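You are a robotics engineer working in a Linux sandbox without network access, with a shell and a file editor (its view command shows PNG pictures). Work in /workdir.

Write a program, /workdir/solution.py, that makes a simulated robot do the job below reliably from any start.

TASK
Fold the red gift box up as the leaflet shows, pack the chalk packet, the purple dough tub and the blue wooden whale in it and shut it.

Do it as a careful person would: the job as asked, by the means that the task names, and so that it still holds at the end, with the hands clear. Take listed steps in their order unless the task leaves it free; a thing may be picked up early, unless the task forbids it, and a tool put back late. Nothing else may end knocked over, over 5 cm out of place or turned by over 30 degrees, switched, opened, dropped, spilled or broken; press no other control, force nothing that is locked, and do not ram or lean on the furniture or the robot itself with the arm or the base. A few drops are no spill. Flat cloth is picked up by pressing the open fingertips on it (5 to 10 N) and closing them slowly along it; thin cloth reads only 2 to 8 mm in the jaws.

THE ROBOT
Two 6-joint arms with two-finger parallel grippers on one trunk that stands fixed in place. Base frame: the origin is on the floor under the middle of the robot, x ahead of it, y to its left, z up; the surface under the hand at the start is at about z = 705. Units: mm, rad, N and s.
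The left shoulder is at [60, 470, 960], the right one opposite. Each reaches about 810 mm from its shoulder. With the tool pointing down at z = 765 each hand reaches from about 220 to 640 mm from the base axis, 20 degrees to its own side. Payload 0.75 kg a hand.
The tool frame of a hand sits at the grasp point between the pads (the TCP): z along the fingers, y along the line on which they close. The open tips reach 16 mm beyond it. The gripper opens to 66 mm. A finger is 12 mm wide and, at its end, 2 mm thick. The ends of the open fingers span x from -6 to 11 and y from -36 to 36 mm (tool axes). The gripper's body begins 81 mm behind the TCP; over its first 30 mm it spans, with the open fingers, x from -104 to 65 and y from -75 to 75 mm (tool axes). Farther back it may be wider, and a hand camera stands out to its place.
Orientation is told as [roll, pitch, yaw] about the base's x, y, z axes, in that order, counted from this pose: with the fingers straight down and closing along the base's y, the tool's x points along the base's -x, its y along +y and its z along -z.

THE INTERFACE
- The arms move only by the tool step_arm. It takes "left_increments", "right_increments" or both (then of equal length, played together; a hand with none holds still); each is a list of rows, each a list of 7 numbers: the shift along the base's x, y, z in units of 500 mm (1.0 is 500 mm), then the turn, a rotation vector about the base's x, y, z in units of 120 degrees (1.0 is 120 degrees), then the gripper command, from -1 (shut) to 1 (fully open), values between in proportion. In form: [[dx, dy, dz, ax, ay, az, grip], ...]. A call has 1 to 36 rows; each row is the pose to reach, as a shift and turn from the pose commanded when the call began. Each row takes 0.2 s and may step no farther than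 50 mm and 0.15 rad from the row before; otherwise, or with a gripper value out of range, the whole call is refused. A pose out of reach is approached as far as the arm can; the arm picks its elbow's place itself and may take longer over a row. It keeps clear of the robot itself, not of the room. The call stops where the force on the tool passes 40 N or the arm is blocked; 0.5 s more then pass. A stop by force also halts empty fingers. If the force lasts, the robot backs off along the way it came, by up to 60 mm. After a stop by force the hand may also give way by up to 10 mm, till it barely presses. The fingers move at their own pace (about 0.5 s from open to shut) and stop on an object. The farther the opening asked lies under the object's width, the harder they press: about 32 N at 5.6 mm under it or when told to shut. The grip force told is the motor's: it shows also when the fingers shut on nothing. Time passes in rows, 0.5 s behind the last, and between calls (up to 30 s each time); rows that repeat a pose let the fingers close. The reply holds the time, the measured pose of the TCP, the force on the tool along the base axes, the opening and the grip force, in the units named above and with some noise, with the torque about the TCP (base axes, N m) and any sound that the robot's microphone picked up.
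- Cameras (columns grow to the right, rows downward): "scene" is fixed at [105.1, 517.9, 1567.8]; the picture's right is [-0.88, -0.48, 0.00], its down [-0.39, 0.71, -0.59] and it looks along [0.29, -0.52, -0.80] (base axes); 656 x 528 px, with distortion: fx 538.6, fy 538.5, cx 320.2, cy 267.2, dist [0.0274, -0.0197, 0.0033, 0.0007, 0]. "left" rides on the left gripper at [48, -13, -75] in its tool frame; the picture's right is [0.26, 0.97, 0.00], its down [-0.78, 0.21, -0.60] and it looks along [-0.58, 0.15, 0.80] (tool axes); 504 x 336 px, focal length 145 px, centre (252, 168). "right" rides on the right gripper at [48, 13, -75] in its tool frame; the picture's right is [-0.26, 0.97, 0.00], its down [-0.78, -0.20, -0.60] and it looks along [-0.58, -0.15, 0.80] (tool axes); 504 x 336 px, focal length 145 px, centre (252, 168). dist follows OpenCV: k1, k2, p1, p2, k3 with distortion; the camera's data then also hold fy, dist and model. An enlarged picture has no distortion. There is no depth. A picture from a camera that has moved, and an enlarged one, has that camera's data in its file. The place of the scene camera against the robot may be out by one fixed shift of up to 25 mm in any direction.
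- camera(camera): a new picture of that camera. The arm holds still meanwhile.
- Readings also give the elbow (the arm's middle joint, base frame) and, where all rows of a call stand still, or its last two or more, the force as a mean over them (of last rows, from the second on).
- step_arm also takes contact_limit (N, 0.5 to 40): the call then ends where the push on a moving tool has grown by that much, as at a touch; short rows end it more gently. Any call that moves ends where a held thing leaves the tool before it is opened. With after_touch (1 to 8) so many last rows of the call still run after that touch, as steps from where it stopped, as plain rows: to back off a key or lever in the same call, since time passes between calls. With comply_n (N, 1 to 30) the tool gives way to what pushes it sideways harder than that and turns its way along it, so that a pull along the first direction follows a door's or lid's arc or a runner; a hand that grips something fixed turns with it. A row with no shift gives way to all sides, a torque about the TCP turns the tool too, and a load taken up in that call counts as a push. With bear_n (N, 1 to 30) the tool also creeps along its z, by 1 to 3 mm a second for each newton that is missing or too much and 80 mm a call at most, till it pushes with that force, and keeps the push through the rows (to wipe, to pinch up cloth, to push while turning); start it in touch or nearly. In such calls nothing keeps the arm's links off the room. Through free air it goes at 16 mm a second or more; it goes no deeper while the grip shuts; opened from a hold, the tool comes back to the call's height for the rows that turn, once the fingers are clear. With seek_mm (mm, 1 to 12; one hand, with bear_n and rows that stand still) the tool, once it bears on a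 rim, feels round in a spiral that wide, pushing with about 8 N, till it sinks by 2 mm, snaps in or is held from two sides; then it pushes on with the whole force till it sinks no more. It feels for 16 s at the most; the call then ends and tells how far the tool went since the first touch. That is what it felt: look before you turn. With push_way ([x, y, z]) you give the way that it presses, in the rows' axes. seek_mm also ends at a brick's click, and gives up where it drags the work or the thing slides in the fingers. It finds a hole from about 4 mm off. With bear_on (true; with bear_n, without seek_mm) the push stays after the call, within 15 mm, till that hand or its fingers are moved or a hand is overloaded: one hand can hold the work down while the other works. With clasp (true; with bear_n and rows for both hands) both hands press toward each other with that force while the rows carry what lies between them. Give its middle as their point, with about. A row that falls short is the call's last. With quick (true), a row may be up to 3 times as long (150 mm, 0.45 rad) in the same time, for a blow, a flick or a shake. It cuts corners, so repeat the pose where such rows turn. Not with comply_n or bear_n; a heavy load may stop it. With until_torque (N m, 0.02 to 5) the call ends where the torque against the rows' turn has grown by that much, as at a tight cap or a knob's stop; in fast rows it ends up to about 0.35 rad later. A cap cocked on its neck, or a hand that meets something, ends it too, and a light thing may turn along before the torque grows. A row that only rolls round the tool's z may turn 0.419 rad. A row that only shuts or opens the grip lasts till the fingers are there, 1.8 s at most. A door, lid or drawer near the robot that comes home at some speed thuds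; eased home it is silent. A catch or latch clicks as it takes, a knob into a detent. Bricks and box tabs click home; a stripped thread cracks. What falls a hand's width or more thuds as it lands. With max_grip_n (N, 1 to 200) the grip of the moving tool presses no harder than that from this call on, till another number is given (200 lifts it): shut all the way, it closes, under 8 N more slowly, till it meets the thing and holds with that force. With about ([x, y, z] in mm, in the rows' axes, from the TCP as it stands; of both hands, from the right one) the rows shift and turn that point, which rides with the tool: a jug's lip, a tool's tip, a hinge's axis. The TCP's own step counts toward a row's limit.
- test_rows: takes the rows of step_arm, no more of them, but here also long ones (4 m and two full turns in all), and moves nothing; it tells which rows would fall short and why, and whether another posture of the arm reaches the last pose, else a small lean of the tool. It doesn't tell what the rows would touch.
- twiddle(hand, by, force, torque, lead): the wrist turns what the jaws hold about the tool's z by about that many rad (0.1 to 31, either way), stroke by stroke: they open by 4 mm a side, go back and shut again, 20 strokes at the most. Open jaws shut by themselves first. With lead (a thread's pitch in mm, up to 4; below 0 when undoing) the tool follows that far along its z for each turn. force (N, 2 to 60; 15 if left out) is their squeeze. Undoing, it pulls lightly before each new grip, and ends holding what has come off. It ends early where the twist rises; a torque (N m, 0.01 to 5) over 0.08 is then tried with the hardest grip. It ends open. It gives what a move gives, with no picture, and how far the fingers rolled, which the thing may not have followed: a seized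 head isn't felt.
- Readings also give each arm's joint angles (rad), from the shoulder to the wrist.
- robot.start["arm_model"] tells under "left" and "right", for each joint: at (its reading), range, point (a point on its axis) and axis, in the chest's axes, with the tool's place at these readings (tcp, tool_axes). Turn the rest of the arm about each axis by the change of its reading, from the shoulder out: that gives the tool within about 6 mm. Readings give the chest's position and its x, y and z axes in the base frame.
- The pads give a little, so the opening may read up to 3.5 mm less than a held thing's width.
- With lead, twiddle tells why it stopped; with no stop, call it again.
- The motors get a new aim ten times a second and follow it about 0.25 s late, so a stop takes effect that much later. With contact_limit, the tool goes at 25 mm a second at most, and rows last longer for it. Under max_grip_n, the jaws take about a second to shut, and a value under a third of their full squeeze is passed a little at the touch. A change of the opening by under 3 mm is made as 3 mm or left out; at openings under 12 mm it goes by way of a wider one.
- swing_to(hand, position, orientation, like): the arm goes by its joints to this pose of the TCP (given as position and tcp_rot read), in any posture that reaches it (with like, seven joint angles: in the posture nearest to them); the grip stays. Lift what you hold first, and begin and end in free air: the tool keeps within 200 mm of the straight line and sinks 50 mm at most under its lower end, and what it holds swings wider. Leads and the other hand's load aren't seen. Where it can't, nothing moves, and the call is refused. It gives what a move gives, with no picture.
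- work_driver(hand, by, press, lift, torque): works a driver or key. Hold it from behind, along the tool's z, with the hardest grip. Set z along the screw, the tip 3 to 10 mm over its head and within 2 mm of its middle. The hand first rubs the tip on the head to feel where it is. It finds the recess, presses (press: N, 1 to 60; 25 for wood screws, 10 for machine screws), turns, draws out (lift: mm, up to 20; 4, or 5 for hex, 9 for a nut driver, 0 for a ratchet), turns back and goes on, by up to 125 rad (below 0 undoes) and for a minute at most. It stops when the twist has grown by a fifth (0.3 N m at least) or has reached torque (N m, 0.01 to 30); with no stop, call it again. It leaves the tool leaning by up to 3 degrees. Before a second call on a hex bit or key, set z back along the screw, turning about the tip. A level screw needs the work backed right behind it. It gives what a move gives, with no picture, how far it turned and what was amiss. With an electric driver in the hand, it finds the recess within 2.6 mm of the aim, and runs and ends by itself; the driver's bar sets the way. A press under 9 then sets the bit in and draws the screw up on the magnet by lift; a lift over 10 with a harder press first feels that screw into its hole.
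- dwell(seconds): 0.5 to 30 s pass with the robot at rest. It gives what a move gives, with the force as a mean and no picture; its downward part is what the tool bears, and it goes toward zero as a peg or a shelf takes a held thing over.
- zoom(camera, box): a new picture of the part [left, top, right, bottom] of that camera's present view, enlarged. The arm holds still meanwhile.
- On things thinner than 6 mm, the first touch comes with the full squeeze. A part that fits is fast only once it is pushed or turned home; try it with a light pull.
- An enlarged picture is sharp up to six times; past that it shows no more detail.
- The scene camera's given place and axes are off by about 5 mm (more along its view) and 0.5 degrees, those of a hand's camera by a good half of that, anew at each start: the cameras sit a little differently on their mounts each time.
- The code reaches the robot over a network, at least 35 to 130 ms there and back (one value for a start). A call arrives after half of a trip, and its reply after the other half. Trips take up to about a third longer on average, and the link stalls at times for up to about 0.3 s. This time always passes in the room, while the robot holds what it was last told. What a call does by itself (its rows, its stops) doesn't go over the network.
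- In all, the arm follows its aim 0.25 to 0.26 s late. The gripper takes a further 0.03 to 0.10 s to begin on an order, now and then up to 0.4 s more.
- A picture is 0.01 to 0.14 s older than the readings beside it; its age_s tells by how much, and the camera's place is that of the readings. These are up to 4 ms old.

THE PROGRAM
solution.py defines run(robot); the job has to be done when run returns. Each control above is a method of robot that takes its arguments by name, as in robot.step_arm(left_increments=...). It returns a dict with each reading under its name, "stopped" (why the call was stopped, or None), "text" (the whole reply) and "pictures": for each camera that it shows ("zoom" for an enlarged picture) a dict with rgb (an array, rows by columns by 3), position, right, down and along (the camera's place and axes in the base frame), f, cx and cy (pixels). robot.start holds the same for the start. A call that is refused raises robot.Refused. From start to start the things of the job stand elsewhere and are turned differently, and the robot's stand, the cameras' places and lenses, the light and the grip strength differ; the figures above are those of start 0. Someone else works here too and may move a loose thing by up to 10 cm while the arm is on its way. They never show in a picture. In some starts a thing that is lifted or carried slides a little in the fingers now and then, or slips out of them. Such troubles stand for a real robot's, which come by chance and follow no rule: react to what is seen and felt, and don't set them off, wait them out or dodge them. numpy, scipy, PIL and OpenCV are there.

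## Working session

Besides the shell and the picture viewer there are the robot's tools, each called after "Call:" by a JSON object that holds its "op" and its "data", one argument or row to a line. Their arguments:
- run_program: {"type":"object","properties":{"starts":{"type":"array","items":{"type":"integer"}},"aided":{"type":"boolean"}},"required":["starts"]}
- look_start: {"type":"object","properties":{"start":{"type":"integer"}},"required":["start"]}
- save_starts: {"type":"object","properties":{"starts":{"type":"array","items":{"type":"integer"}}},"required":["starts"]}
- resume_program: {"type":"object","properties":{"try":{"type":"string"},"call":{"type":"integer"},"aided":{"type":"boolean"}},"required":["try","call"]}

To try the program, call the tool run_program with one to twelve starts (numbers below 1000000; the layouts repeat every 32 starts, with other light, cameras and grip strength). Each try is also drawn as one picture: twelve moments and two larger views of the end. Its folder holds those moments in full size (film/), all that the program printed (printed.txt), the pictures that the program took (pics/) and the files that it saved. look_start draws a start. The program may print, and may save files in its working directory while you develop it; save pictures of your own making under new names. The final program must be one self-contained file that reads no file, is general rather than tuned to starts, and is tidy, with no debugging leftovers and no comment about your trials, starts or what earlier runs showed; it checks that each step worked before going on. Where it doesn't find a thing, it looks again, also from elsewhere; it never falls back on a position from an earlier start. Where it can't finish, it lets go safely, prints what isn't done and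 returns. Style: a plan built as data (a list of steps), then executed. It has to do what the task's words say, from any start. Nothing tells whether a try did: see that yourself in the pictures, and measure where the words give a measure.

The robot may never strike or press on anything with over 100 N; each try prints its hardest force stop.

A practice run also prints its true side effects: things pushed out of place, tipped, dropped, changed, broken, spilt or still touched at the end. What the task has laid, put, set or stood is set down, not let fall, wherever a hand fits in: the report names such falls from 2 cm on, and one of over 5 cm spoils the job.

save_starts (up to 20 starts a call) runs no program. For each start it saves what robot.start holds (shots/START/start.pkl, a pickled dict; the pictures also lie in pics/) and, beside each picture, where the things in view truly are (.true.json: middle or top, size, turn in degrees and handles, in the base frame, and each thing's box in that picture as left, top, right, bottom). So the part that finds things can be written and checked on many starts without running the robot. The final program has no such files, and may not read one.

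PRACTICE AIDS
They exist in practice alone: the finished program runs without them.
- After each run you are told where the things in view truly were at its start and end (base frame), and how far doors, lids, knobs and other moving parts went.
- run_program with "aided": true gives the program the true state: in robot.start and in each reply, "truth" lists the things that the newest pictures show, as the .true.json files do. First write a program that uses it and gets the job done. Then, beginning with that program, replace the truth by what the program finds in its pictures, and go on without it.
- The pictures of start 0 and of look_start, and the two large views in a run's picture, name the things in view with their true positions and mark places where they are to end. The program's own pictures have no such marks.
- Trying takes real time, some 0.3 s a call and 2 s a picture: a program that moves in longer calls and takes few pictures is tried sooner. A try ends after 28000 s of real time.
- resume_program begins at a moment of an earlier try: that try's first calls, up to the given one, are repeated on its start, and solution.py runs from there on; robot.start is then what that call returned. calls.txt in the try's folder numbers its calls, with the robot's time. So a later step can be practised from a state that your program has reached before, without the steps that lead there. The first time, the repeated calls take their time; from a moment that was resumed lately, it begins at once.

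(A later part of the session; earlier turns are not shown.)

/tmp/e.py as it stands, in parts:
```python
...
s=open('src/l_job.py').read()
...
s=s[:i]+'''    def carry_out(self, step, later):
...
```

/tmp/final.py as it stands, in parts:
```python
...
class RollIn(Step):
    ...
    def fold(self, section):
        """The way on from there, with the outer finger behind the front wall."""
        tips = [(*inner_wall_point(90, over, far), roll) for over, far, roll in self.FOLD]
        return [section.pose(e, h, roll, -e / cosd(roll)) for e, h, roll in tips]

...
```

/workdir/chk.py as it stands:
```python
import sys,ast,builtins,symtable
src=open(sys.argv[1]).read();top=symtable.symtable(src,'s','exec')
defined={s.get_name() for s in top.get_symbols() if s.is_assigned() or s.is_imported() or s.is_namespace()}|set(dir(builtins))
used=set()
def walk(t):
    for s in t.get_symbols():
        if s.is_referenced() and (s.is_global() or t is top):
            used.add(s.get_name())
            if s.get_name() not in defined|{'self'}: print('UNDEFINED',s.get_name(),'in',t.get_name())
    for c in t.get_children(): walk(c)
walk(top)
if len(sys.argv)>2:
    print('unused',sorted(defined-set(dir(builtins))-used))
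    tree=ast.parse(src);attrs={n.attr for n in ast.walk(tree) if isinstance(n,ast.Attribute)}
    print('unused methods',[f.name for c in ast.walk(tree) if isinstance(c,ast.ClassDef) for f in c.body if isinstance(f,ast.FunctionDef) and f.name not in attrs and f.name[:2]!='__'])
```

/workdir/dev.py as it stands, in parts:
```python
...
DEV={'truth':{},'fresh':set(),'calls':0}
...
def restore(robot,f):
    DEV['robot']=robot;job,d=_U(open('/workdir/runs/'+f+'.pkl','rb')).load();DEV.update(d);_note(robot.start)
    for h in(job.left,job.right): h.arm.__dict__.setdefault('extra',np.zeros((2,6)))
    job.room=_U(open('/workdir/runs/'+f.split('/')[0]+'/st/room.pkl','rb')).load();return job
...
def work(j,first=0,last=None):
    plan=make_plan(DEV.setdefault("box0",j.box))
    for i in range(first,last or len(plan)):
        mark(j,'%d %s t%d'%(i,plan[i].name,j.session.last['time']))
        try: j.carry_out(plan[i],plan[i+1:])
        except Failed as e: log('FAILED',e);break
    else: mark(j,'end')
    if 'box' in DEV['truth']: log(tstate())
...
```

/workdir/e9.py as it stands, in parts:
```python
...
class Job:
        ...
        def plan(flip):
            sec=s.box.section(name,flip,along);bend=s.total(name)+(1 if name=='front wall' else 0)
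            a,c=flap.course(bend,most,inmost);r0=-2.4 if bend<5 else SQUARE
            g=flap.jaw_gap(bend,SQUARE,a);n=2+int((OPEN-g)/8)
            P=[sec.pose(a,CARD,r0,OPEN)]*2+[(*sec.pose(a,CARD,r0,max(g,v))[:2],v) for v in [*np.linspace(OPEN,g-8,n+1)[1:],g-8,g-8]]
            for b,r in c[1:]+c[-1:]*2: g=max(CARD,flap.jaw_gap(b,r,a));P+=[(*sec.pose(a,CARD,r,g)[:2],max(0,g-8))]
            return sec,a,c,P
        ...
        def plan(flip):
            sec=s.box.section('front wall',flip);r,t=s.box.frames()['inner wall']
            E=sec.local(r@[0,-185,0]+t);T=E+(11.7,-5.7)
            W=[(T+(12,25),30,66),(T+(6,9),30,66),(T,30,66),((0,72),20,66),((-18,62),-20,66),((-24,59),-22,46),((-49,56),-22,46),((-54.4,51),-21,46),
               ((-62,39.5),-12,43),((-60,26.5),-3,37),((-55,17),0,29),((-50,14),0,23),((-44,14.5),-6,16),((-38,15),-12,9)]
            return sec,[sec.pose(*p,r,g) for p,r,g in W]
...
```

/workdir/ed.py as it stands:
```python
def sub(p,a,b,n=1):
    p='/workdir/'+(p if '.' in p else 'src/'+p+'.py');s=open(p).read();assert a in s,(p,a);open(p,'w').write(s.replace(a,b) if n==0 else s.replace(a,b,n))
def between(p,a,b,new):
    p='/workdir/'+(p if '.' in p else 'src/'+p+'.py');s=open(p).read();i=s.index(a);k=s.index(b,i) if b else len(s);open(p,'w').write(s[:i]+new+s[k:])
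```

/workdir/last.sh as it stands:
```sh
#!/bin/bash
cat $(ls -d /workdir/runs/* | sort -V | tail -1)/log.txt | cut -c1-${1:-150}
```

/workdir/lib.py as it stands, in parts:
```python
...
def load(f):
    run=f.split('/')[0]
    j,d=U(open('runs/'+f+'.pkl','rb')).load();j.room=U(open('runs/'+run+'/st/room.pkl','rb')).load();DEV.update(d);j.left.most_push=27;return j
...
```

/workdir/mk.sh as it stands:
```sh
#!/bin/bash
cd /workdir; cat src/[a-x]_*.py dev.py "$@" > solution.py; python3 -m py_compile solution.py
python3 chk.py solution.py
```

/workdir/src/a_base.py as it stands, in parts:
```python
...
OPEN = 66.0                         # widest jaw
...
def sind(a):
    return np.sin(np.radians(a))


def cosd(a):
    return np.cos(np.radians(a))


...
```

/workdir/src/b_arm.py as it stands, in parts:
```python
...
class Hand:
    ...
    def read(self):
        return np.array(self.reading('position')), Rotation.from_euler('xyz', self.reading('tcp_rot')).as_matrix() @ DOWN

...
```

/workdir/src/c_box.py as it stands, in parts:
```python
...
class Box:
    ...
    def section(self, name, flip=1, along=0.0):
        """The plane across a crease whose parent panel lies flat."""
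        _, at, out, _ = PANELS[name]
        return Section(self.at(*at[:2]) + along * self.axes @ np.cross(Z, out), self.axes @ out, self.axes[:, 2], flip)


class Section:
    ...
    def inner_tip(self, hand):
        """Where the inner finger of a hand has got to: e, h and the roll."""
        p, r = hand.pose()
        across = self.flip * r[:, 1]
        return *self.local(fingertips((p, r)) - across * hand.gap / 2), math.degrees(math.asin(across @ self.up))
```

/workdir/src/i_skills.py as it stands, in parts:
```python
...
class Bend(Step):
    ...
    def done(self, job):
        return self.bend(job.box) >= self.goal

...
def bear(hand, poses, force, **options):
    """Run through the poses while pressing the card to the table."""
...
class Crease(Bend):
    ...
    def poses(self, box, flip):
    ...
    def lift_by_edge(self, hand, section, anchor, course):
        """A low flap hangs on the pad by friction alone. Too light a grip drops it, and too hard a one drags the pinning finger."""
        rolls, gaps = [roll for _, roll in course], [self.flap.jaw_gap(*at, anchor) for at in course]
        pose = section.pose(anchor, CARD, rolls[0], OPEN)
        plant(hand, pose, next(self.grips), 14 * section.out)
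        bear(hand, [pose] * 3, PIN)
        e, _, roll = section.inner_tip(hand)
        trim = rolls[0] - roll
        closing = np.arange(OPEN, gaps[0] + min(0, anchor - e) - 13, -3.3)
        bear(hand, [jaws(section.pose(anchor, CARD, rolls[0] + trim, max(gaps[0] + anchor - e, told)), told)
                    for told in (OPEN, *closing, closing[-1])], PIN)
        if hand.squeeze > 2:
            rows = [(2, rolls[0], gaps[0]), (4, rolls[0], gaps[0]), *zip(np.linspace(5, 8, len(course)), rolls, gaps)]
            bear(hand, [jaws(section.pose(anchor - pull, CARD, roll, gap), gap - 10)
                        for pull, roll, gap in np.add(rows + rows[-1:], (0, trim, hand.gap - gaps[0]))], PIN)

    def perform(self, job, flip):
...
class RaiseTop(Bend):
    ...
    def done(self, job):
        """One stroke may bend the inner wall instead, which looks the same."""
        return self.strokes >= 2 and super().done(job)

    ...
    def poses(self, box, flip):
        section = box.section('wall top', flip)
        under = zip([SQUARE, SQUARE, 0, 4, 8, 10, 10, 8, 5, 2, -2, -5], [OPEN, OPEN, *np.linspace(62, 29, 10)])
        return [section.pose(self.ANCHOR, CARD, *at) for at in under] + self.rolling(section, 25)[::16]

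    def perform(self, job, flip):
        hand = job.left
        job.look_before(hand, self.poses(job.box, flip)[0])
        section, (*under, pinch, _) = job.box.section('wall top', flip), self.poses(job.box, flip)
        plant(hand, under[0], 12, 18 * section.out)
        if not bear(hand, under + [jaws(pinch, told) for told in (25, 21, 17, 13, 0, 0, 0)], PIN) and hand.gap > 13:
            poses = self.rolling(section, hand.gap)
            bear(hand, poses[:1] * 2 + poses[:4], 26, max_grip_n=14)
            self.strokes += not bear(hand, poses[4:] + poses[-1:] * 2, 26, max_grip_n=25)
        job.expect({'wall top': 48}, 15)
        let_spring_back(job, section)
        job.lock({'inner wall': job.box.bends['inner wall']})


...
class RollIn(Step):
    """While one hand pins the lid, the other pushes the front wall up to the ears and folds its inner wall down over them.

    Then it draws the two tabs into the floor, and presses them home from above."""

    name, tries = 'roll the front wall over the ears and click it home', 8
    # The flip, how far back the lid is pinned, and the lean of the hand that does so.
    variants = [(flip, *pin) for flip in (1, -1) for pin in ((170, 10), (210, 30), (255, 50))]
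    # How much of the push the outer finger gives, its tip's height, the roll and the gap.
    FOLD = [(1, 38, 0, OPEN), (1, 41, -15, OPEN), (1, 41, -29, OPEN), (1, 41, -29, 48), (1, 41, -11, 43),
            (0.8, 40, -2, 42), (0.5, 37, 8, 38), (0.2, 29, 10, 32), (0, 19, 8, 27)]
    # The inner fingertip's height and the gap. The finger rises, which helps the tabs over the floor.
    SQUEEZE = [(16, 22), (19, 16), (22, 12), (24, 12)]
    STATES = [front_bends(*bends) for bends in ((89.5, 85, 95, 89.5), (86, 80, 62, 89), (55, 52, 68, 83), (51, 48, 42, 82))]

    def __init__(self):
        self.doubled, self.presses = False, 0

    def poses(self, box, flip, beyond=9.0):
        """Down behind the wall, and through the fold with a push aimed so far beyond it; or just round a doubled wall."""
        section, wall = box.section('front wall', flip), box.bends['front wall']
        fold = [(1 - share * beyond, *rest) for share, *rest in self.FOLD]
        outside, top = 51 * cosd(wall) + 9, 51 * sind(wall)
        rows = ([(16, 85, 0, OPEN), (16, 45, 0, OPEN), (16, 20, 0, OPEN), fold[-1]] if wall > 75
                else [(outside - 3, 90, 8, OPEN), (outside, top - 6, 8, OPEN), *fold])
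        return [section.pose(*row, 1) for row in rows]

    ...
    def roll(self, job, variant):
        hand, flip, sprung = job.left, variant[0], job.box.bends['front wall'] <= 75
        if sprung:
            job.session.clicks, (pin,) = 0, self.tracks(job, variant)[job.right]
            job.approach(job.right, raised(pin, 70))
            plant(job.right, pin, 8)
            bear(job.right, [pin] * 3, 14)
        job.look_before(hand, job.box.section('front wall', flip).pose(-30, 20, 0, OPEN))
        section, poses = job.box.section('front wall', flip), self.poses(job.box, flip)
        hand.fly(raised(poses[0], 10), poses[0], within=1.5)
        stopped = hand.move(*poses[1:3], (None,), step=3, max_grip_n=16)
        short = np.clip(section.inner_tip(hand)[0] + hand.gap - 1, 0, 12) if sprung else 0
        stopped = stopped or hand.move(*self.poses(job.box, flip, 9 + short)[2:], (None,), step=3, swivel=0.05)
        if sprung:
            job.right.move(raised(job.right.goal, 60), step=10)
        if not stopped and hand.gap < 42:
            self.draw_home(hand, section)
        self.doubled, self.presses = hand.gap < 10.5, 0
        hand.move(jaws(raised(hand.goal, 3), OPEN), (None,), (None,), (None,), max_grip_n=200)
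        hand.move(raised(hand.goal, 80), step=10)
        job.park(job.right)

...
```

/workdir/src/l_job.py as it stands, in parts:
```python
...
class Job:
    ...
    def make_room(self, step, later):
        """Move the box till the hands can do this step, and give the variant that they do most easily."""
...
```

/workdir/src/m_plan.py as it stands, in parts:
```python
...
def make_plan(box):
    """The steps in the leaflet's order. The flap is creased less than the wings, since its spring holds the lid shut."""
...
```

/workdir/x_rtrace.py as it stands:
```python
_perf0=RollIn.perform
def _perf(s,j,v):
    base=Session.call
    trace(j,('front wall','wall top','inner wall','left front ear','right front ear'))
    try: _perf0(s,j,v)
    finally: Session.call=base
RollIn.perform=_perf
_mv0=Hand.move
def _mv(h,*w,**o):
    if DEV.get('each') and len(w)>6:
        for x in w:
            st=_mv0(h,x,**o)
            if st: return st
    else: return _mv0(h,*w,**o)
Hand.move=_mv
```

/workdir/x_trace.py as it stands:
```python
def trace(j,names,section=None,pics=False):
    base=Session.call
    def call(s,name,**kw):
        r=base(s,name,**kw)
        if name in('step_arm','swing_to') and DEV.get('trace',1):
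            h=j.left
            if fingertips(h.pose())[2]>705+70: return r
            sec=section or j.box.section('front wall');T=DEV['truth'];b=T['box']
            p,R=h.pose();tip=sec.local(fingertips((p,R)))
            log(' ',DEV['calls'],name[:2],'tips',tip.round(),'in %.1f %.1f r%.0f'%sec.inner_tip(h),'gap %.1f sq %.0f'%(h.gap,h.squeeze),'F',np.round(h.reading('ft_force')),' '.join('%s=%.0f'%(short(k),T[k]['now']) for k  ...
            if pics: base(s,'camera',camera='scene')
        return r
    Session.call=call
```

Call:
{"op": "resume_program", "data": {
  "try": "130_start8",
  "call": 457,
  "aided": true
}}

```text
start 8: the program ran to its end; ended at 1166 s after 88 calls; force stops 2, the hardest at 40 N; side effects: gift box is still touched; gift box front is still touched; gift box inner is still touched; gift box flap is still touched; picture: runs/134_start8/film.png
truly, at the start (base frame, mm): red gift box middle [410.0, 224.0, 706.0], turned -16.0 degrees; chalk packet middle [524.0, -102.0, 720.0], turned -86.0 degrees; red gift box inside top [411.0, 226.0, 708.0], turned -16.0 degrees; purple dough tub middle [438.0, -111.0, 725.0], turned -91.0 degrees; blue wooden whale middle [355.0, -95.0, 720.0], turned -99.0 degrees; red gift box back wall middle [438.0, 322.0, 706.0], turned to -0.0 degrees (shut 90.0, open 0.0); red gift box right side middle [523.0, 192.0, 706.0], turned to 0.0 degrees (shut 90.0, open 0.0); red gift box right back ear middle [551.0, 290.0, 706.0], turned to 0.0 degrees (shut 90.0, open 0.0); red gift box front wall middle [383.0, 125.0, 706.0], turned to -0.0 degrees (shut 90.0, open 0.0); red gift box left side middle [298.0, 256.0, 706.0], turned to -0.0 degrees (shut 90.0, open 0.0);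 red gift box right front ear middle [495.0, 94.0, 706.0], turned to -0.0 degrees (shut 90.0, open 0.0); red gift box wall top middle [375.0, 98.0, 706.0], turned to -0.0 degrees (shut 90.0, open 0.0); red gift box left back ear middle [325.0, 353.0, 706.0], turned to 0.0 degrees (shut 90.0, open 0.0); tray of presents middle [438.0, -101.0, 712.0], turned -91.0 degrees; red gift box lid middle [464.0, 416.0, 706.0], turned to 0.0 degrees (shut 90.0, open 0.0); red gift box inner wall middle [367.0, 70.0, 706.0], turned to -0.0 degrees (shut 90.0, open 0.0)
truly, at the end (base frame, mm): red gift box middle [426.0, 371.0, 727.0], turned 164.0 degrees; chalk packet middle [524.0, -102.0, 720.0], turned -86.0 degrees; red gift box inside top [426.0, 370.0, 729.0], turned 164.0 degrees; purple dough tub middle [438.0, -111.0, 725.0], turned -91.0 degrees; blue wooden whale middle [355.0, -95.0, 720.0], turned -99.0 degrees; red gift box front wall middle [449.0, 448.0, 731.0], turned to 90.0 degrees (shut 90.0, open 0.0); red gift box inner wall middle [446.0, 439.0, 741.0], turned to 126.6 degrees (shut 90.0, open 0.0); red gift box lid flap middle [347.0, 94.0, 767.0], turned to 0.4 degrees (shut 90.0, open 0.0); red gift box wall top middle [450.0, 454.0, 759.0], turned to 34.4 degrees (shut 90.0, open 0.0); red gift box right front ear middle [387.0, 463.0, 732.0], turned to 89.6 degrees (shut 90.0, open 0.0); red gift box left front ear middle [508.0, 428.0, 732.0], turned to 89.6 degrees (shut 90.0, open 0.0); red gift box lid middle [373.0, 183.0, 761.0], turned to -5.0 degrees (shut 90.0, open 0.0); red gift box right side middle [340.0, 403.0, 752.0], turned to 88.5 degrees (shut 90.0, open 0.0); red gift box left side middle [517.0, 352.0, 752.0], turned to 88.5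 degrees (shut 90.0, open 0.0); red gift box right lid wing middle [269.0, 209.0, 761.0], turned to 0.7 degrees (shut 90.0, open 0.0); red gift box left lid wing middle [474.0, 150.0, 761.0], turned to 0.1 degrees (shut 90.0, open 0.0)
truly, parts that move: red gift box back wall turns from 90 (shut) to 0 (open) degrees: -0 at the start, -0.4 to 0.3 on the way, -0 at the end; red gift box right side turns from 90 (shut) to 0 (open) degrees: 0 at the start, 0 to 141.9 on the way, 88.5 at the end; red gift box right back ear turns from 90 (shut) to 0 (open) degrees: 0 at the start, -12.1 to 139.2 on the way, 74.5 at the end; red gift box front wall turns from 90 (shut) to 0 (open) degrees: -0 at the start, -0.2 to 93.4 on the way, 90 at the end; red gift box left side turns from 90 (shut) to 0 (open) degrees: -0 at the start, -0 to 138.8 on the way, 88.5 at the end; red gift box right front ear turns from 90 (shut) to 0 (open) degrees: -0 at the start, -11.9 to 129.6 on the way, 89.6 at the end; red gift box wall top turns from 90 (shut) to 0 (open) degrees: -0 at the start, -0.2 to 77.8 on the way, 34.4 at the end; red gift box left back ear turns from 90 (shut) to 0 (open) degrees: 0 at the start, -6.4 to 142.4 on the way, 76.3 at the end
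```

```bash
cd /workdir; ./last.sh | grep -E '^X|click|told'
```

```text
== mark 457 11 roll the front wall over the ears and click it home t1003
X first wt 46 iw 112 sq 11 gap 25.8 h 4 z 706
X -4 13 0 wt 46 iw 112 sq 13 gap 24.9 h 34 z 739 -> wt 46 iw 113 sq 12 gap 24.6 h 4 z 706 [-14.   3.  36.] 0
X 4 13 0 wt 44 iw 114 sq 13 gap 24.4 h 31 z 728 -> wt 46 iw 112 sq 12 gap 25.2 h 5 z 706 [-2. -0.  6.] 0
X -12 13 0 wt 39 iw 120 sq 12 gap 23.2 h 49 z 762 -> wt 38 iw 122 sq 12 gap 23.0 h 6 z 715 [-16.   1.  36.] 0
X 12 13 0 wt 38 iw 121 sq 14 gap 23.2 h 33 z 725 -> wt 41 iw 116 sq 13 gap 28.0 h 4 z 706 [-10.   2.  34.] 0
X -4 10 0 wt 37 iw 122 sq 11 gap 23.0 h 31 z 742 -> wt 36 iw 125 sq 9 gap 22.1 h 4 z 706 [-13.   2.  34.] 0
X -4 16 0 wt 36 iw 124 sq 21 gap 22.1 h 24 z 730 -> wt 36 iw 125 sq 21 gap 21.8 h 4 z 706 [-11.   1.  32.] 0
X -4 13 8 wt 35 iw 125 sq 13 gap 22.1 h 28 z 734 -> wt 35 iw 126 sq 13 gap 21.8 h 4 z 706 [-14.   3.  33.] 0
X -4 13 -8 wt 35 iw 125 sq 13 gap 22.1 h 26 z 732 -> wt 35 iw 126 sq 13 gap 21.8 h 4 z 706 [-10.   2.  32.] 0
X -20 13 0 wt 34 iw 126 sq 13 gap 21.8 h 30 z 749 -> wt 34 iw 127 sq 12 gap 21.6 h 9 z 727 [-11.   2.  31.] 0
```

```bash
cd /workdir; cat > r.py <<'E'
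RollIn.FOLD=[(1, 38, 0, OPEN), (1, 43, -20, OPEN), (1, 44, -38, OPEN), (1, 44, -38, 48), (1, 44, -38, 30), (1, 40, -30, 28), (1, 35, -20, 26), (1, 29, -10, 25), (0.7, 22, 0, 24), (0.3, 17, 5, 22), (0, 17, 8, 20)]
RollIn.SQUEEZE=[(16,17),(19,14),(22,12),(24,12)]
def run(robot):
    j=restore(robot,'130_start8/st/457');DEV['each']=1;plan=make_plan(DEV['box0']);s=plan[11]
    v=j.make_room(s,plan[12:]);s.perform(j,v)
E
./mk.sh x_trace.py x_rtrace.py r.py
```

```text
(no output)
```

Call:
{"op": "resume_program", "data": {
  "try": "130_start8",
  "call": 457,
  "aided": true
}}

```text
start 8: the program ran to its end; ended at 1117 s after 74 calls; force stops 0; side effects: none; picture: runs/135_start8/film.png
truly, at the start (base frame, mm): red gift box middle [410.0, 224.0, 706.0], turned -16.0 degrees; chalk packet middle [524.0, -102.0, 720.0], turned -86.0 degrees; red gift box inside top [411.0, 226.0, 708.0], turned -16.0 degrees; purple dough tub middle [438.0, -111.0, 725.0], turned -91.0 degrees; blue wooden whale middle [355.0, -95.0, 720.0], turned -99.0 degrees; red gift box back wall middle [438.0, 322.0, 706.0], turned to -0.0 degrees (shut 90.0, open 0.0); red gift box right side middle [523.0, 192.0, 706.0], turned to 0.0 degrees (shut 90.0, open 0.0); red gift box right back ear middle [551.0, 290.0, 706.0], turned to 0.0 degrees (shut 90.0, open 0.0); red gift box front wall middle [383.0, 125.0, 706.0], turned to -0.0 degrees (shut 90.0, open 0.0); red gift box left side middle [298.0, 256.0, 706.0], turned to -0.0 degrees (shut 90.0, open 0.0); red gift box right front ear middle [495.0, 94.0, 706.0], turned to -0.0 degrees (shut 90.0, open 0.0); red gift box wall top middle [375.0, 98.0, 706.0], turned to -0.0 degrees (shut 90.0, open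 0.0); red gift box left back ear middle [325.0, 353.0, 706.0], turned to 0.0 degrees (shut 90.0, open 0.0); tray of presents middle [438.0, -101.0, 712.0], turned -91.0 degrees; red gift box lid middle [464.0, 416.0, 706.0], turned to 0.0 degrees (shut 90.0, open 0.0); red gift box inner wall middle [367.0, 70.0, 706.0], turned to -0.0 degrees (shut 90.0, open 0.0)
truly, at the end (base frame, mm): red gift box middle [422.0, 365.0, 707.0], turned 164.0 degrees; chalk packet middle [524.0, -102.0, 720.0], turned -86.0 degrees; red gift box inside top [422.0, 363.0, 708.0], turned 164.0 degrees; purple dough tub middle [438.0, -111.0, 725.0], turned -91.0 degrees; blue wooden whale middle [355.0, -95.0, 720.0], turned -99.0 degrees; red gift box right back ear middle [336.0, 305.0, 735.0], turned to 74.4 degrees (shut 90.0, open 0.0); red gift box left back ear middle [465.0, 269.0, 735.0], turned to 76.1 degrees (shut 90.0, open 0.0); red gift box inner wall middle [445.0, 444.0, 762.0], turned to 67.0 degrees (shut 90.0, open 0.0); red gift box right side middle [332.0, 390.0, 732.0], turned to 84.3 degrees (shut 90.0, open 0.0); red gift box back wall middle [394.0, 266.0, 707.0], turned to -0.0 degrees (shut 90.0, open 0.0); red gift box left side middle [514.0, 339.0, 732.0], turned to 82.7 degrees (shut 90.0, open 0.0); red gift box lid middle [368.0, 173.0, 706.0], turned to 0.0 degrees (shut 90.0, open 0.0); red gift box right front ear middle [381.0, 456.0, 735.0], turned to 83.2 degrees (shut 90.0, open 0.0); red gift box left front ear middle [507.0, 421.0, 736.0], turned to 82.0 degrees (shut 90.0, open 0.0); red gift box right lid wing middle [265.0, 199.0, 707.0], turned to 0.3 degrees (shut 90.0, open 0.0); red gift box front wall middle [447.0, 453.0, 727.0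], turned to 53.2 degrees (shut 90.0, open 0.0)
truly, parts that move: red gift box back wall turns from 90 (shut) to 0 (open) degrees: -0 at the start, -0.8 to 2.3 on the way, -0 at the end; red gift box right side turns from 90 (shut) to 0 (open) degrees: 0 at the start, 0 to 89.4 on the way, 84.3 at the end; red gift box right back ear turns from 90 (shut) to 0 (open) degrees: 0 at the start, 0 to 74.6 on the way, 74.4 at the end; red gift box front wall turns from 90 (shut) to 0 (open) degrees: -0 at the start, -0 to 91.5 on the way, 53.2 at the end; red gift box left side turns from 90 (shut) to 0 (open) degrees: -0 at the start, -0 to 89.4 on the way, 82.7 at the end; red gift box right front ear turns from 90 (shut) to 0 (open) degrees: -0 at the start, -0 to 98.3 on the way, 83.2 at the end; red gift box wall top turns from 90 (shut) to 0 (open) degrees: -0 at the start, -0 to 33.8 on the way, 33.8 at the end; red gift box left back ear turns from 90 (shut) to 0 (open) degrees: 0 at the start, 0 to 76.3 on the way, 76.1 at the end
```

```bash
cd /workdir; cat > rt.sh <<'E'
#!/bin/bash
./last.sh 170 | grep -v '^ *[Sl] ' | grep -v 'left the tool' | sed 's/st tips \[[^]]*\]//; s/lfe.*@/@/; s/  */ /g'
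E
chmod +x rt.sh; ./rt.sh
```

```text
 move [482. 373. -1.] [422. 373. 164.] 12
 try (1, 255, 50) ease 0.6
 miss 7
 502 in -55.0 31.1 r2 gap 66.1 sq 0 F [ 2. 2. -1.] fw=84 iw=38 @424,370,706 t0 
 503 in -61.7 37.8 r0 gap 66.1 sq 0 F [ 4. 6. -1.] fw=91 iw=38 @424,370,708 t1 
 504 in -61.6 38.7 r0 gap 66.1 sq 1 F [5. 7. 0.] fw=91 iw=38 @424,370,709 t2 
 505 in -59.6 65.4 r-19 gap 66.1 sq 0 F [-1. 7. 3.] fw=92 iw=38 @423,370,711 t3 
 506 in -47.7 82.9 r-37 gap 66.1 sq 0 F [0. 7. 2.] fw=87 iw=38 @423,370,711 t3 
 507 in -37.0 76.4 r-37 gap 60.5 sq 13 F [0. 8. 2.] fw=76 iw=56 @422,370,710 t2 
 508 in -29.2 69.1 r-37 gap 56.6 sq 12 F [1. 7. 1.] fw=68 iw=64 @422,369,708 t1 
 509 in -33.8 59.9 r-29 gap 54.6 sq 15 F [ 4. 6. -0.] fw=72 iw=68 @422,369,707 t0 
 510 in -35.9 50.3 r-20 gap 51.2 sq 13 F [1. 5. 2.] fw=75 iw=75 @422,369,706 t0 
 511 in -36.1 37.0 r-9 gap 46.5 sq 16 F [2. 5. 3.] fw=79 iw=83 @423,368,706 t0 
 512 in -32.6 23.0 r0 gap 39.5 sq 13 F [0. 2. 3.] fw=84 iw=98 @423,368,706 t0 
 513 in -15.0 15.6 r5 gap 20.7 sq 2 F [2. 0. 1.] fw=89 iw=100 @422,368,706 t0 STOP
 514 in -18.2 16.3 r8 gap 20.4 sq 2 F [1. 1. 1.] fw=90 iw=100 @424,365,707 t1 
 515 in -18.9 16.2 r8 gap 20.4 sq 3 F [ 2. -1. 0.] fw=90 iw=100 @424,364,707 t1 
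 516 in -20.0 16.2 r8 gap 20.4 sq 2 F [2. 0. 0.] fw=90 iw=100 @423,363,707 t1 
 517 in -12.4 20.0 r8 gap 9.2 sq 14 F [ 1. -1. -1.] fw=90 iw=111 @423,360,709 t2 
 518 in -11.0 22.0 r8 gap 9.2 sq 14 F [ 1. -0. -2.] fw=90 iw=111 @423,362,710 t2 
 519 in -10.3 25.8 r8 gap 8.7 sq 21 F [ 1. -0. -1.] fw=90 iw=112 @424,363,712 t4 
 520 in -9.6 25.9 r8 gap 8.7 sq 21 F [-1. 0. 1.] fw=90 iw=112 @424,364,712 t4 
 521 in -8.2 27.7 r0 gap 8.4 sq 21 F [-2. 0. 1.] fw=90 iw=115 @425,364,718 t0 
 522 in -7.1 27.9 r-4 gap 8.4 sq 14 F [-2. -0. -0.] fw=90 iw=115 @426,364,723 t3 
 523 in -10.3 4.3 r-4 gap 9.0 sq 12 F [-6. -1. 28.] fw=90 iw=113 @420,363,707 t0 
 524 in -36.4 10.6 r-4 gap 65.8 sq 0 F [ 0. 1. -1.] fw=56 iw=67 @423,372,706 t0 
 told 2 0.91 fw=53 iw=67 lbe=76 @422,365,707 y164 t0
```

```bash
cd /workdir; cat > t.py <<'E'
from ed import *
between('i_skills',"    FOLD = [(1, 38","    # The inner fingertip's height",'''    FOLD = [(1, 44, -38, 28), (1, 40, -30, 27), (1, 35, -20, 26), (1, 29, -10, 25), (0.7, 22, 0, 24), (0.3, 17, 5, 22), (0, 17, 8, 20)]
''')
sub('i_skills','SQUEEZE = [(16, 22), (19, 16),','SQUEEZE = [(16, 17), (19, 14),')
sub('i_skills','outside, top = 51 * cosd(wall) + 9, 51 * sind(wall)','outside, top = 51 * cosd(wall) + 22, 51 * sind(wall)')
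sub('i_skills','[(outside - 3, 90, 8, OPEN), (outside, top - 6, 8, OPEN), *fold]','[(outside, 90, *fold[0][2:]), (outside, top, *fold[0][2:]), *fold]')
sub('i_skills','''        short = np.clip(section.inner_tip(hand)[0] + hand.gap - 1, 0, 12) if sprung else 0
''','''        e, _, roll = section.inner_tip(hand)
        short = np.clip(e + hand.gap * cosd(roll) - 1, 0, 12) if sprung else 0
''')
E
python3 t.py; cat > r.py <<'E'
def run(robot):
    j=restore(robot,'130_start8/st/457');DEV['each']=1;plan=make_plan(DEV['box0']);s=plan[11]
    v=j.make_room(s,plan[12:]);s.perform(j,v)
E
./mk.sh x_trace.py x_rtrace.py r.py
```

```text
(no output)
```

Call:
{"op": "resume_program", "data": {
  "try": "130_start8",
  "call": 457,
  "aided": true
}}

```text
start 8: the program ran to its end; ended at 1093 s after 57 calls; force stops 1, the hardest at 47 N; side effects: none; picture: runs/136_start8/film.png
truly, at the start (base frame, mm): red gift box middle [410.0, 224.0, 706.0], turned -16.0 degrees; chalk packet middle [524.0, -102.0, 720.0], turned -86.0 degrees; red gift box inside top [411.0, 226.0, 708.0], turned -16.0 degrees; purple dough tub middle [438.0, -111.0, 725.0], turned -91.0 degrees; blue wooden whale middle [355.0, -95.0, 720.0], turned -99.0 degrees; red gift box back wall middle [438.0, 322.0, 706.0], turned to -0.0 degrees (shut 90.0, open 0.0); red gift box right side middle [523.0, 192.0, 706.0], turned to 0.0 degrees (shut 90.0, open 0.0); red gift box right back ear middle [551.0, 290.0, 706.0], turned to 0.0 degrees (shut 90.0, open 0.0); red gift box front wall middle [383.0, 125.0, 706.0], turned to -0.0 degrees (shut 90.0, open 0.0); red gift box left side middle [298.0, 256.0, 706.0], turned to -0.0 degrees (shut 90.0, open 0.0); red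 gift box right front ear middle [495.0, 94.0, 706.0], turned to -0.0 degrees (shut 90.0, open 0.0); red gift box wall top middle [375.0, 98.0, 706.0], turned to -0.0 degrees (shut 90.0, open 0.0); red gift box left back ear middle [325.0, 353.0, 706.0], turned to 0.0 degrees (shut 90.0, open 0.0); tray of presents middle [438.0, -101.0, 712.0], turned -91.0 degrees; red gift box lid middle [464.0, 416.0, 706.0], turned to 0.0 degrees (shut 90.0, open 0.0); red gift box inner wall middle [367.0, 70.0, 706.0], turned to -0.0 degrees (shut 90.0, open 0.0)
truly, at the end (base frame, mm): red gift box middle [424.0, 365.0, 706.0], turned 163.0 degrees; chalk packet middle [524.0, -102.0, 720.0], turned -86.0 degrees; red gift box inside top [424.0, 364.0, 708.0], turned 163.0 degrees; purple dough tub middle [438.0, -111.0, 725.0], turned -91.0 degrees; blue wooden whale middle [355.0, -95.0, 720.0], turned -99.0 degrees; red gift box right back ear middle [337.0, 307.0, 735.0], turned to 74.5 degrees (shut 90.0, open 0.0); red gift box left back ear middle [465.0, 269.0, 735.0], turned to 76.3 degrees (shut 90.0, open 0.0); red gift box inner wall middle [449.0, 448.0, 768.0], turned to 51.1 degrees (shut 90.0, open 0.0); red gift box right side middle [334.0, 393.0, 732.0], turned to 84.4 degrees (shut 90.0, open 0.0); red gift box back wall middle [394.0, 267.0, 706.0], turned to 0.0 degrees (shut 90.0, open 0.0); red gift box left side middle [515.0, 338.0, 732.0], turned to 83.0 degrees (shut 90.0, open 0.0); red gift box lid middle [366.0, 175.0, 707.0], turned to -0.0 degrees (shut 90.0, open 0.0); red gift box right front ear middle [384.0, 458.0, 735.0], turned to 83.3 degrees (shut 90.0, open 0.0); red gift box left front ear middle [510.0, 420.0, 735.0], turned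 to 82.2 degrees (shut 90.0, open 0.0); red gift box right lid wing middle [263.0, 203.0, 707.0], turned to 0.3 degrees (shut 90.0, open 0.0); red gift box front wall middle [451.0, 453.0, 727.0], turned to 53.1 degrees (shut 90.0, open 0.0)
truly, parts that move: red gift box back wall turns from 90 (shut) to 0 (open) degrees: -0 at the start, -0.8 to 0.8 on the way, 0 at the end; red gift box right side turns from 90 (shut) to 0 (open) degrees: 0 at the start, 0 to 84.5 on the way, 84.4 at the end; red gift box right back ear turns from 90 (shut) to 0 (open) degrees: 0 at the start, 0 to 74.6 on the way, 74.5 at the end; red gift box front wall turns from 90 (shut) to 0 (open) degrees: -0 at the start, -0 to 91.3 on the way, 53.1 at the end; red gift box left side turns from 90 (shut) to 0 (open) degrees: -0 at the start, -0 to 84.3 on the way, 83 at the end; red gift box right front ear turns from 90 (shut) to 0 (open) degrees: -0 at the start, -0 to 96.7 on the way, 83.3 at the end; red gift box wall top turns from 90 (shut) to 0 (open) degrees: -0 at the start, -0 to 33.8 on the way, 33.8 at the end; red gift box left back ear turns from 90 (shut) to 0 (open) degrees: 0 at the start, 0 to 76.3 on the way, 76.3 at the end
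```

```bash
cd /workdir; ./rt.sh
```

```text
 move [482. 373. -1.] [422. 373. 164.] 12
 try (1, 255, 50) ease 0.8
 miss 7
 500 in -0.4 61.0 r-38 gap 28.0 sq 1 F [2. 3. 1.] fw=83 iw=46 @425,373,706 t0 
 501 in -17.4 64.4 r-37 gap 28.8 sq 2 F [6. 5. 0.] fw=91 iw=46 @425,373,708 t1 
 502 in -18.0 64.5 r-37 gap 29.1 sq 2 F [5. 6. 1.] fw=91 iw=46 @425,373,708 t1 
 503 in -17.5 59.1 r-30 gap 26.9 sq 2 F [4. 6. 4.] fw=91 iw=55 @425,373,706 t0 
 504 in -19.5 55.9 r-20 gap 27.2 sq 2 F [-1. 8. 12.] fw=91 iw=70 @425,373,706 t0 
 505 in -19.7 50.3 r-10 gap 25.8 sq 5 F [-6. 9. 22.] fw=91 iw=86 @426,372,706 t0 
 call 506 step_arm row 4 passed its limit at 47 N 
 506 in -20.3 45.1 r-4 gap 27.2 sq 10 F [ 2. -0. 4.] fw=89 iw=93 @426,372,706 t0 STOP
 507 in -19.3 45.1 r-4 gap 25.8 sq 4 F [1. 0. 0.] fw=88 iw=88 @425,371,706 t0 
 508 in -39.2 54.9 r-4 gap 65.8 sq 0 F [-1. -0. -1.] fw=58 iw=51 @424,366,706 t0 
 told 3 0.97 fw=53 iw=51 lbe=76 @424,365,706 y163 t0
```

```bash
cd /workdir; sed -n '1,50p' src/c_box.py; ls runs/136_start8 runs/136_start8/pics | tail -22; python3 - <<'E'
exec(open('lib.py').read())
j=load('130_start18/st/575')
for k,t in DEV['truth'].items():
    if k in('box','front wall','wall top','inner wall','left front ear','right front ear','left side'): print(k,{a:b for a,b in t.items() if a not in('name','box','picture')})
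E
```

```text
# ---------------------------------------------------------------- the box

CARD = 3.0      # thickness


def box_panels():
    """name: (parent, a point of its crease, direction away from the crease, outline), on the flat blank.

    The origin is the middle of the floor and y points toward the lid."""
    def both(half):
        return half + [(-x, y) for x, y in half[::-1]]

    panels = {
        'floor': (None, (0, 0), (1, 0), both([(91.5, -76.6), (91.5, 76.6)])),
        'front wall': ('floor', (0, -76.6), (0, -1), both([(93.5, -127.7), (93.5, -76.6)])),
        'wall top': ('front wall', (0, -127.7), (0, -1), both([(89, -134.5), (89, -127.7)])),
        'inner wall': ('wall top', (0, -134.5), (0, -1),
                       both([(33, -185), (35, -188), (65, -188), (67, -185), (86, -185), (89, -134.5)])),
        'back wall': ('floor', (0, 76.6), (0, 1), both([(93.5, 76.6), (93.5, 127.6)])),
        'lid': ('back wall', (0, 127.6), (0, 1), both([(87.2, 127.6), (87.2, 270.7)])),
        'lid flap': ('lid', (0, 270.7), (0, 1), both([(82, 270.7), (70.5, 314)])),
    }
    for side, s in (('right', 1), ('left', -1)):
        def placed(outline, t=1):
            return [(s * x, t * y) for x, y in outline][::s * t]

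        panels[f'{side} side'] = ('floor', (91.5 * s, 0), (s, 0),
                                  placed([(91.5, -73.2), (143, -73.2), (143, 73.2), (91.5, 73.2)]))
        for end, t in (('front', -1), ('back', 1)):
            panels[f'{side} {end} ear'] = (f'{side} side', (118 * s, 73.2 * t), (0, t),
                                           placed([(95, 73.2), (141, 73.2), (141, 113.5), (131, 133), (95, 133)], t))
        panels[f'{side} lid wing'] = ('lid', (87.2 * s, 212), (s, 0),
                                      placed([(87.2, 135), (100, 142), (112, 153), (130, 182), (130, 248), (87.2, 264)]))
    return {name: (parent, np.array([*at, CARD / 2]), np.array([*out, 0.0]), np.array(outline, float))
            for name, (parent, at, out, outline) in panels.items()}


PANELS = box_panels()
HULLS = {name: cv2.convexHull(panel[3].astype('f4'))[:, 0].astype(float) for name, panel in PANELS.items()}


def offspring(name):
    """A panel and all that hang on it."""
    return [name] + [n for child, panel in PANELS.items() if panel[0] == name for n in offspring(child)]


class Box:
    """Where the box stands and how far each crease is bent (degrees)."""

    def __init__(self, origin, axes, bends=None):
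runs/136_start8:
calls.txt
film
film.png
log.txt
looks
pics
printed.txt
solution.py

runs/136_start8/pics:
511_zoom.json
511_zoom.png
514_left.json
514_left.png
537_zoom.json
537_zoom.png
551_left.json
551_left.png
569_zoom.json
569_zoom.png
box {'centre': [380.0, 197.0, 707.0], 'size': [183.0, 153.0, 3.0], 'yaw': -179.0, 'tilt': 0, 'foot_top_z': [705.0, 708.0]}
left side {'centre': [472.0, 198.0, 732.0], 'moves': 'turns', 'axis': [0.01, -1.0, 0.0], 'pivot': [472.0, 198.0, 707.0], 'now': 89.3, 'shut_open': [90.0, 0.0]}
front wall {'centre': [379.0, 274.0, 732.0], 'moves': 'turns', 'axis': [1.0, 0.01, 0.0], 'pivot': [379.0, 273.0, 706.0], 'now': 89.4, 'shut_open': [90.0, 0.0]}
left front ear {'centre': [442.0, 271.0, 732.0], 'handles': [[419.0, 271.0, 722.0]], 'moves': 'turns', 'axis': [0.01, 0.0, 1.0], 'pivot': [471.0, 271.0, 733.0], 'now': 89.6, 'shut_open': [90.0, 0.0]}
wall top {'centre': [379.0, 270.0, 758.0], 'moves': 'turns', 'axis': [1.0, 0.01, 0.0], 'pivot': [379.0, 274.0, 757.0], 'now': 90.3, 'shut_open': [90.0, 0.0]}
inner wall {'centre': [379.0, 266.0, 732.0], 'handles': [[379.0, 266.0, 715.0]], 'moves': 'turns', 'axis': [1.0, 0.01, 0.0], 'pivot': [379.0, 267.0, 758.0], 'now': 88.9, 'shut_open': [90.0, 0.0]}
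right front ear {'centre': [317.0, 269.0, 732.0], 'handles': [[340.0, 270.0, 728.0]], 'moves': 'turns', 'axis': [0.01, 0.0, -1.0], 'pivot': [287.0, 269.0, 733.0], 'now': 89.6, 'shut_open': [90.0, 0.0]}
```

```bash
cd /workdir; cat > t.py <<'E'
from ed import *
between('i_skills',"    FOLD = [(1, 44","    # The inner fingertip's height",'''    FOLD = [(1, 38, 0, OPEN), (1, 41, -15, OPEN), (1, 41, -29, OPEN), (1, 41, -29, 48), (1, 41, -11, 43),
            (0.8, 40, -2, 42), (0.5, 37, 8, 38), (0.2, 29, 10, 32), (0, 19, 8, 27)]
''')
sub('i_skills','SQUEEZE = [(16, 17), (19, 14),','SQUEEZE = [(16, 22), (19, 16),')
sub('i_skills','outside, top = 51 * cosd(wall) + 22, 51 * sind(wall)','outside, top = 51 * cosd(wall) + 9, 51 * sind(wall)')
sub('i_skills','[(outside, 90, *fold[0][2:]), (outside, top, *fold[0][2:]), *fold]','[(outside - 3, 90, 8, OPEN), (outside, top - 6, 8, OPEN), *fold]')
sub('i_skills','''        e, _, roll = section.inner_tip(hand)
        short = np.clip(e + hand.gap * cosd(roll) - 1, 0, 12) if sprung else 0
''','''        short = np.clip(section.inner_tip(hand)[0] + hand.gap - 1, 0, 12) if sprung else 0
''')
sub('i_skills','''            self.strokes += not bear(hand, poses[4:] + poses[-1:] * 2, 26, max_grip_n=25)
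''','''            if not bear(hand, poses[4:] + poses[-1:] * 2, 26, max_grip_n=25):
                job.session.call('dwell', seconds=30)
                self.strokes += 1
''')
sub('i_skills','return self.strokes >= 2 and super().done(job)','return self.strokes >= 4')
E
python3 t.py; cat > r.py <<'E'
def run(robot):
    j=restore(robot,'130_start8/st/297');work(j,7,12)
E
./mk.sh x_trace.py x_rtrace.py r.py
```

```text
(no output)
```

Call:
{"op": "resume_program", "data": {
  "try": "130_start8",
  "call": 297,
  "aided": true
}}

```text
start 8: the program ran to its end; ended at 1465 s after 377 calls; force stops 0; side effects: none; picture: runs/137_start8/film.png
truly, at the start (base frame, mm): red gift box middle [410.0, 224.0, 706.0], turned -16.0 degrees; chalk packet middle [524.0, -102.0, 720.0], turned -86.0 degrees; red gift box inside top [411.0, 226.0, 708.0], turned -16.0 degrees; purple dough tub middle [438.0, -111.0, 725.0], turned -91.0 degrees; blue wooden whale middle [355.0, -95.0, 720.0], turned -99.0 degrees; red gift box back wall middle [438.0, 322.0, 706.0], turned to -0.0 degrees (shut 90.0, open 0.0); red gift box right side middle [523.0, 192.0, 706.0], turned to 0.0 degrees (shut 90.0, open 0.0); red gift box right back ear middle [551.0, 290.0, 706.0], turned to 0.0 degrees (shut 90.0, open 0.0); red gift box front wall middle [383.0, 125.0, 706.0], turned to -0.0 degrees (shut 90.0, open 0.0); red gift box left side middle [298.0, 256.0, 706.0], turned to -0.0 degrees (shut 90.0, open 0.0); red gift box right front ear middle [495.0, 94.0, 706.0], turned to -0.0 degrees (shut 90.0, open 0.0); red gift box wall top middle [375.0, 98.0, 706.0], turned to -0.0 degrees (shut 90.0, open 0.0); red gift box left back ear middle [325.0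, 353.0, 706.0], turned to 0.0 degrees (shut 90.0, open 0.0); tray of presents middle [438.0, -101.0, 712.0], turned -91.0 degrees; red gift box lid middle [464.0, 416.0, 706.0], turned to 0.0 degrees (shut 90.0, open 0.0); red gift box inner wall middle [367.0, 70.0, 706.0], turned to -0.0 degrees (shut 90.0, open 0.0)
truly, at the end (base frame, mm): red gift box middle [407.0, 368.0, 707.0], turned 160.0 degrees; chalk packet middle [524.0, -102.0, 720.0], turned -86.0 degrees; red gift box inside top [406.0, 366.0, 708.0], turned 160.0 degrees; purple dough tub middle [438.0, -111.0, 725.0], turned -91.0 degrees; blue wooden whale middle [355.0, -95.0, 720.0], turned -99.0 degrees; red gift box right back ear middle [318.0, 314.0, 732.0], turned to 74.0 degrees (shut 90.0, open 0.0); red gift box left back ear middle [440.0, 270.0, 732.0], turned to 75.7 degrees (shut 90.0, open 0.0); red gift box back wall middle [372.0, 272.0, 707.0], turned to -0.1 degrees (shut 90.0, open 0.0); red gift box right side middle [320.0, 399.0, 732.0], turned to 89.2 degrees (shut 90.0, open 0.0); red gift box wall top middle [432.0, 437.0, 758.0], turned to 88.0 degrees (shut 90.0, open 0.0); red gift box lid middle [339.0, 180.0, 706.0], turned to 0.1 degrees (shut 90.0, open 0.0); red gift box left side middle [493.0, 336.0, 732.0], turned to 89.2 degrees (shut 90.0, open 0.0); red gift box right lid wing middle [237.0, 214.0, 707.0], turned to 0.2 degrees (shut 90.0, open 0.0); red gift box inner wall middle [430.0, 433.0, 733.0], turned to 91.2 degrees (shut 90.0, open 0.0); red gift box right front ear middle [373.0, 458.0, 732.0], turned to 89.6 degrees (shut 90.0, open 0.0); red gift box front wall middle [433.0, 440.0, 732.0], turned to 89.4 degrees (shut 90.0, open 0.0)
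truly, parts that move: red gift box back wall turns from 90 (shut) to 0 (open) degrees: -0 at the start, -2.1 to 2.3 on the way, -0.1 at the end; red gift box right side turns from 90 (shut) to 0 (open) degrees: 0 at the start, 0 to 141.9 on the way, 89.2 at the end; red gift box right back ear turns from 90 (shut) to 0 (open) degrees: 0 at the start, -12.1 to 139.2 on the way, 74 at the end; red gift box front wall turns from 90 (shut) to 0 (open) degrees: -0 at the start, -0.3 to 96.9 on the way, 89.4 at the end; red gift box left side turns from 90 (shut) to 0 (open) degrees: -0 at the start, -0 to 138.8 on the way, 89.2 at the end; red gift box right front ear turns from 90 (shut) to 0 (open) degrees: -0 at the start, -11.9 to 129.6 on the way, 89.6 at the end; red gift box wall top turns from 90 (shut) to 0 (open) degrees: -0 at the start, -0.2 to 89.4 on the way, 88 at the end; red gift box left back ear turns from 90 (shut) to 0 (open) degrees: 0 at the start, -6.4 to 142.4 on the way, 75.7 at the end
```

```bash
cd /workdir; ./brief.sh 137 | cut -c1-400; ./rt.sh | grep ' in ' | head -24
```

```text
#### 137_start8
7@297 wt: |e1.7 {miss 4} {off e-7 0.61} wt=13/12 |e1.8 {off e-7 0.89} wt=27/26 |e1.8 {off e-6 0.72} wt=34/33 |e1.8 {off e-4 1.00} wt=44/44
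8@377 fw: |e2.0 {off e-0 0.95} 23/20 |e2.0 ~ {off e-6 0.96} 45/49 |e2.0 55/54
9@429 rs: >467,400,-1 . |e1.3 83/84
10@458 ls: |e2.2 83/83
11@474 rtfwo: >473,340,149 wt=45/35 |e0.7 {miss 8} [520 ['heard: thud']] {told 2 0.91 fw=53 iw=71 lbe=76 lfe=82 ls=83 rbe=74 rfe=83 rs=84 wt=40 @423,288,707 y146 t0} fw=53/?,wt=65/40 >425,367,160 wt=67/40 |e0.8 {miss 6} ~ {told 2 0.92 iw=69 lbe=76 lfe=84 ls=84 rbe=74 rfe=84 rs=85 wt=43 @419,369,707 y160 t0} fw=57/?,wt=62/43 |e0.7 {miss 7} ~ {told 0 0.98 fw=90 iw=109 lbe=76 lfe=90 ls=88 rbe=74 rfe=
674 end {fw=89 iw=91 lbe=76 ls=89 rbe=74 rfe=90 rs=89 wt=88 @407,368,707 y160 t0}
 504 in -66.6 35.6 r0 gap 66.1 sq 0 F [ 5. 2. -0.] fw=88 wt=35 iw=38 @468,336,707 t0 
 505 in -39.3 18.8 r9 gap 44.5 sq 12 F [-3. 1. 2.] fw=84 wt=43 iw=90 @468,335,707 t0 
 506 in -31.5 12.9 r8 gap 30.2 sq 4 F [-3. -0. 2.] fw=87 wt=60 iw=93 @468,335,712 t3 
 507 in -26.5 12.7 r8 gap 28.6 sq 7 F [-1. -0. 1.] fw=88 wt=60 iw=95 @469,338,712 t3 
 508 in -23.9 14.1 r8 gap 25.5 sq 19 F [-2. -0. -1.] fw=88 wt=48 iw=109 @470,339,713 t3 
 509 in -20.0 15.3 r8 gap 25.2 sq 19 F [ 0. 0. -2.] fw=88 wt=47 iw=110 @471,342,715 t3 
 510 in -19.1 16.2 r8 gap 25.2 sq 18 F [-0. 0. -2.] fw=88 wt=47 iw=111 @471,343,716 t3 
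 511 in -18.4 18.0 r8 gap 25.2 sq 18 F [ 1. 0. -2.] fw=88 wt=46 iw=111 @472,343,718 t3 
 512 in -16.8 22.2 r0 gap 24.9 sq 18 F [-3. -0. 1.] fw=89 wt=45 iw=112 @473,343,729 t5 
 513 in -16.3 22.8 r-4 gap 24.9 sq 12 F [-3. 0. -0.] fw=89 wt=45 iw=112 @473,344,734 t9 
 514 in -18.4 3.0 r-5 gap 23.5 sq 12 F [-6. 1. 25.] fw=89 wt=42 iw=118 @468,344,706 t0 
 515 in -36.0 7.6 r-4 gap 66.1 sq 0 F [ 0. -0. -2.] fw=89 wt=42 iw=118 @461,328,711 t1 
 552 in -66.3 36.1 r0 gap 66.1 sq 0 F [ 2. 4. -0.] fw=91 wt=39 iw=66 @422,365,707 t0 
 553 in -29.8 25.2 r9 gap 32.5 sq 8 F [-7. 1. 16.] fw=90 wt=38 iw=106 @423,365,706 t0 
 554 in -25.2 16.9 r8 gap 27.7 sq 3 F [-3. 1. 8.] fw=90 wt=48 iw=108 @423,365,706 t0 
 555 in -23.3 14.8 r8 gap 25.8 sq 2 F [1. 1. 1.] fw=89 wt=58 iw=102 @423,365,706 t0 STOP
 556 in -23.1 14.9 r8 gap 25.5 sq 1 F [0. 1. 0.] fw=89 wt=59 iw=102 @423,365,707 t0 
 557 in -14.3 15.9 r8 gap 10.4 sq 5 F [ 0. -1. 1.] fw=90 wt=66 iw=114 @421,360,707 t0 
 558 in -10.7 19.4 r8 gap 9.5 sq 10 F [-0. -1. -2.] fw=90 wt=66 iw=114 @420,364,708 t1 
 559 in -9.1 22.6 r8 gap 9.0 sq 21 F [ 0. -0. -1.] fw=90 wt=65 iw=114 @421,365,710 t3 
 560 in -8.9 24.6 r8 gap 9.0 sq 21 F [ 1. -1. -1.] fw=90 wt=65 iw=115 @422,366,711 t3 
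 561 in -7.2 25.3 r1 gap 8.4 sq 20 F [-2. 0. 1.] fw=90 wt=63 iw=116 @421,367,715 t0 
 562 in -6.4 24.9 r-4 gap 8.4 sq 13 F [-2. -1. 0.] fw=90 wt=63 iw=116 @422,366,719 t3 
 563 in -9.4 2.5 r-4 gap 9.0 sq 12 F [-8. 0. 30.] fw=90 wt=71 iw=110 @417,366,707 t0 
```

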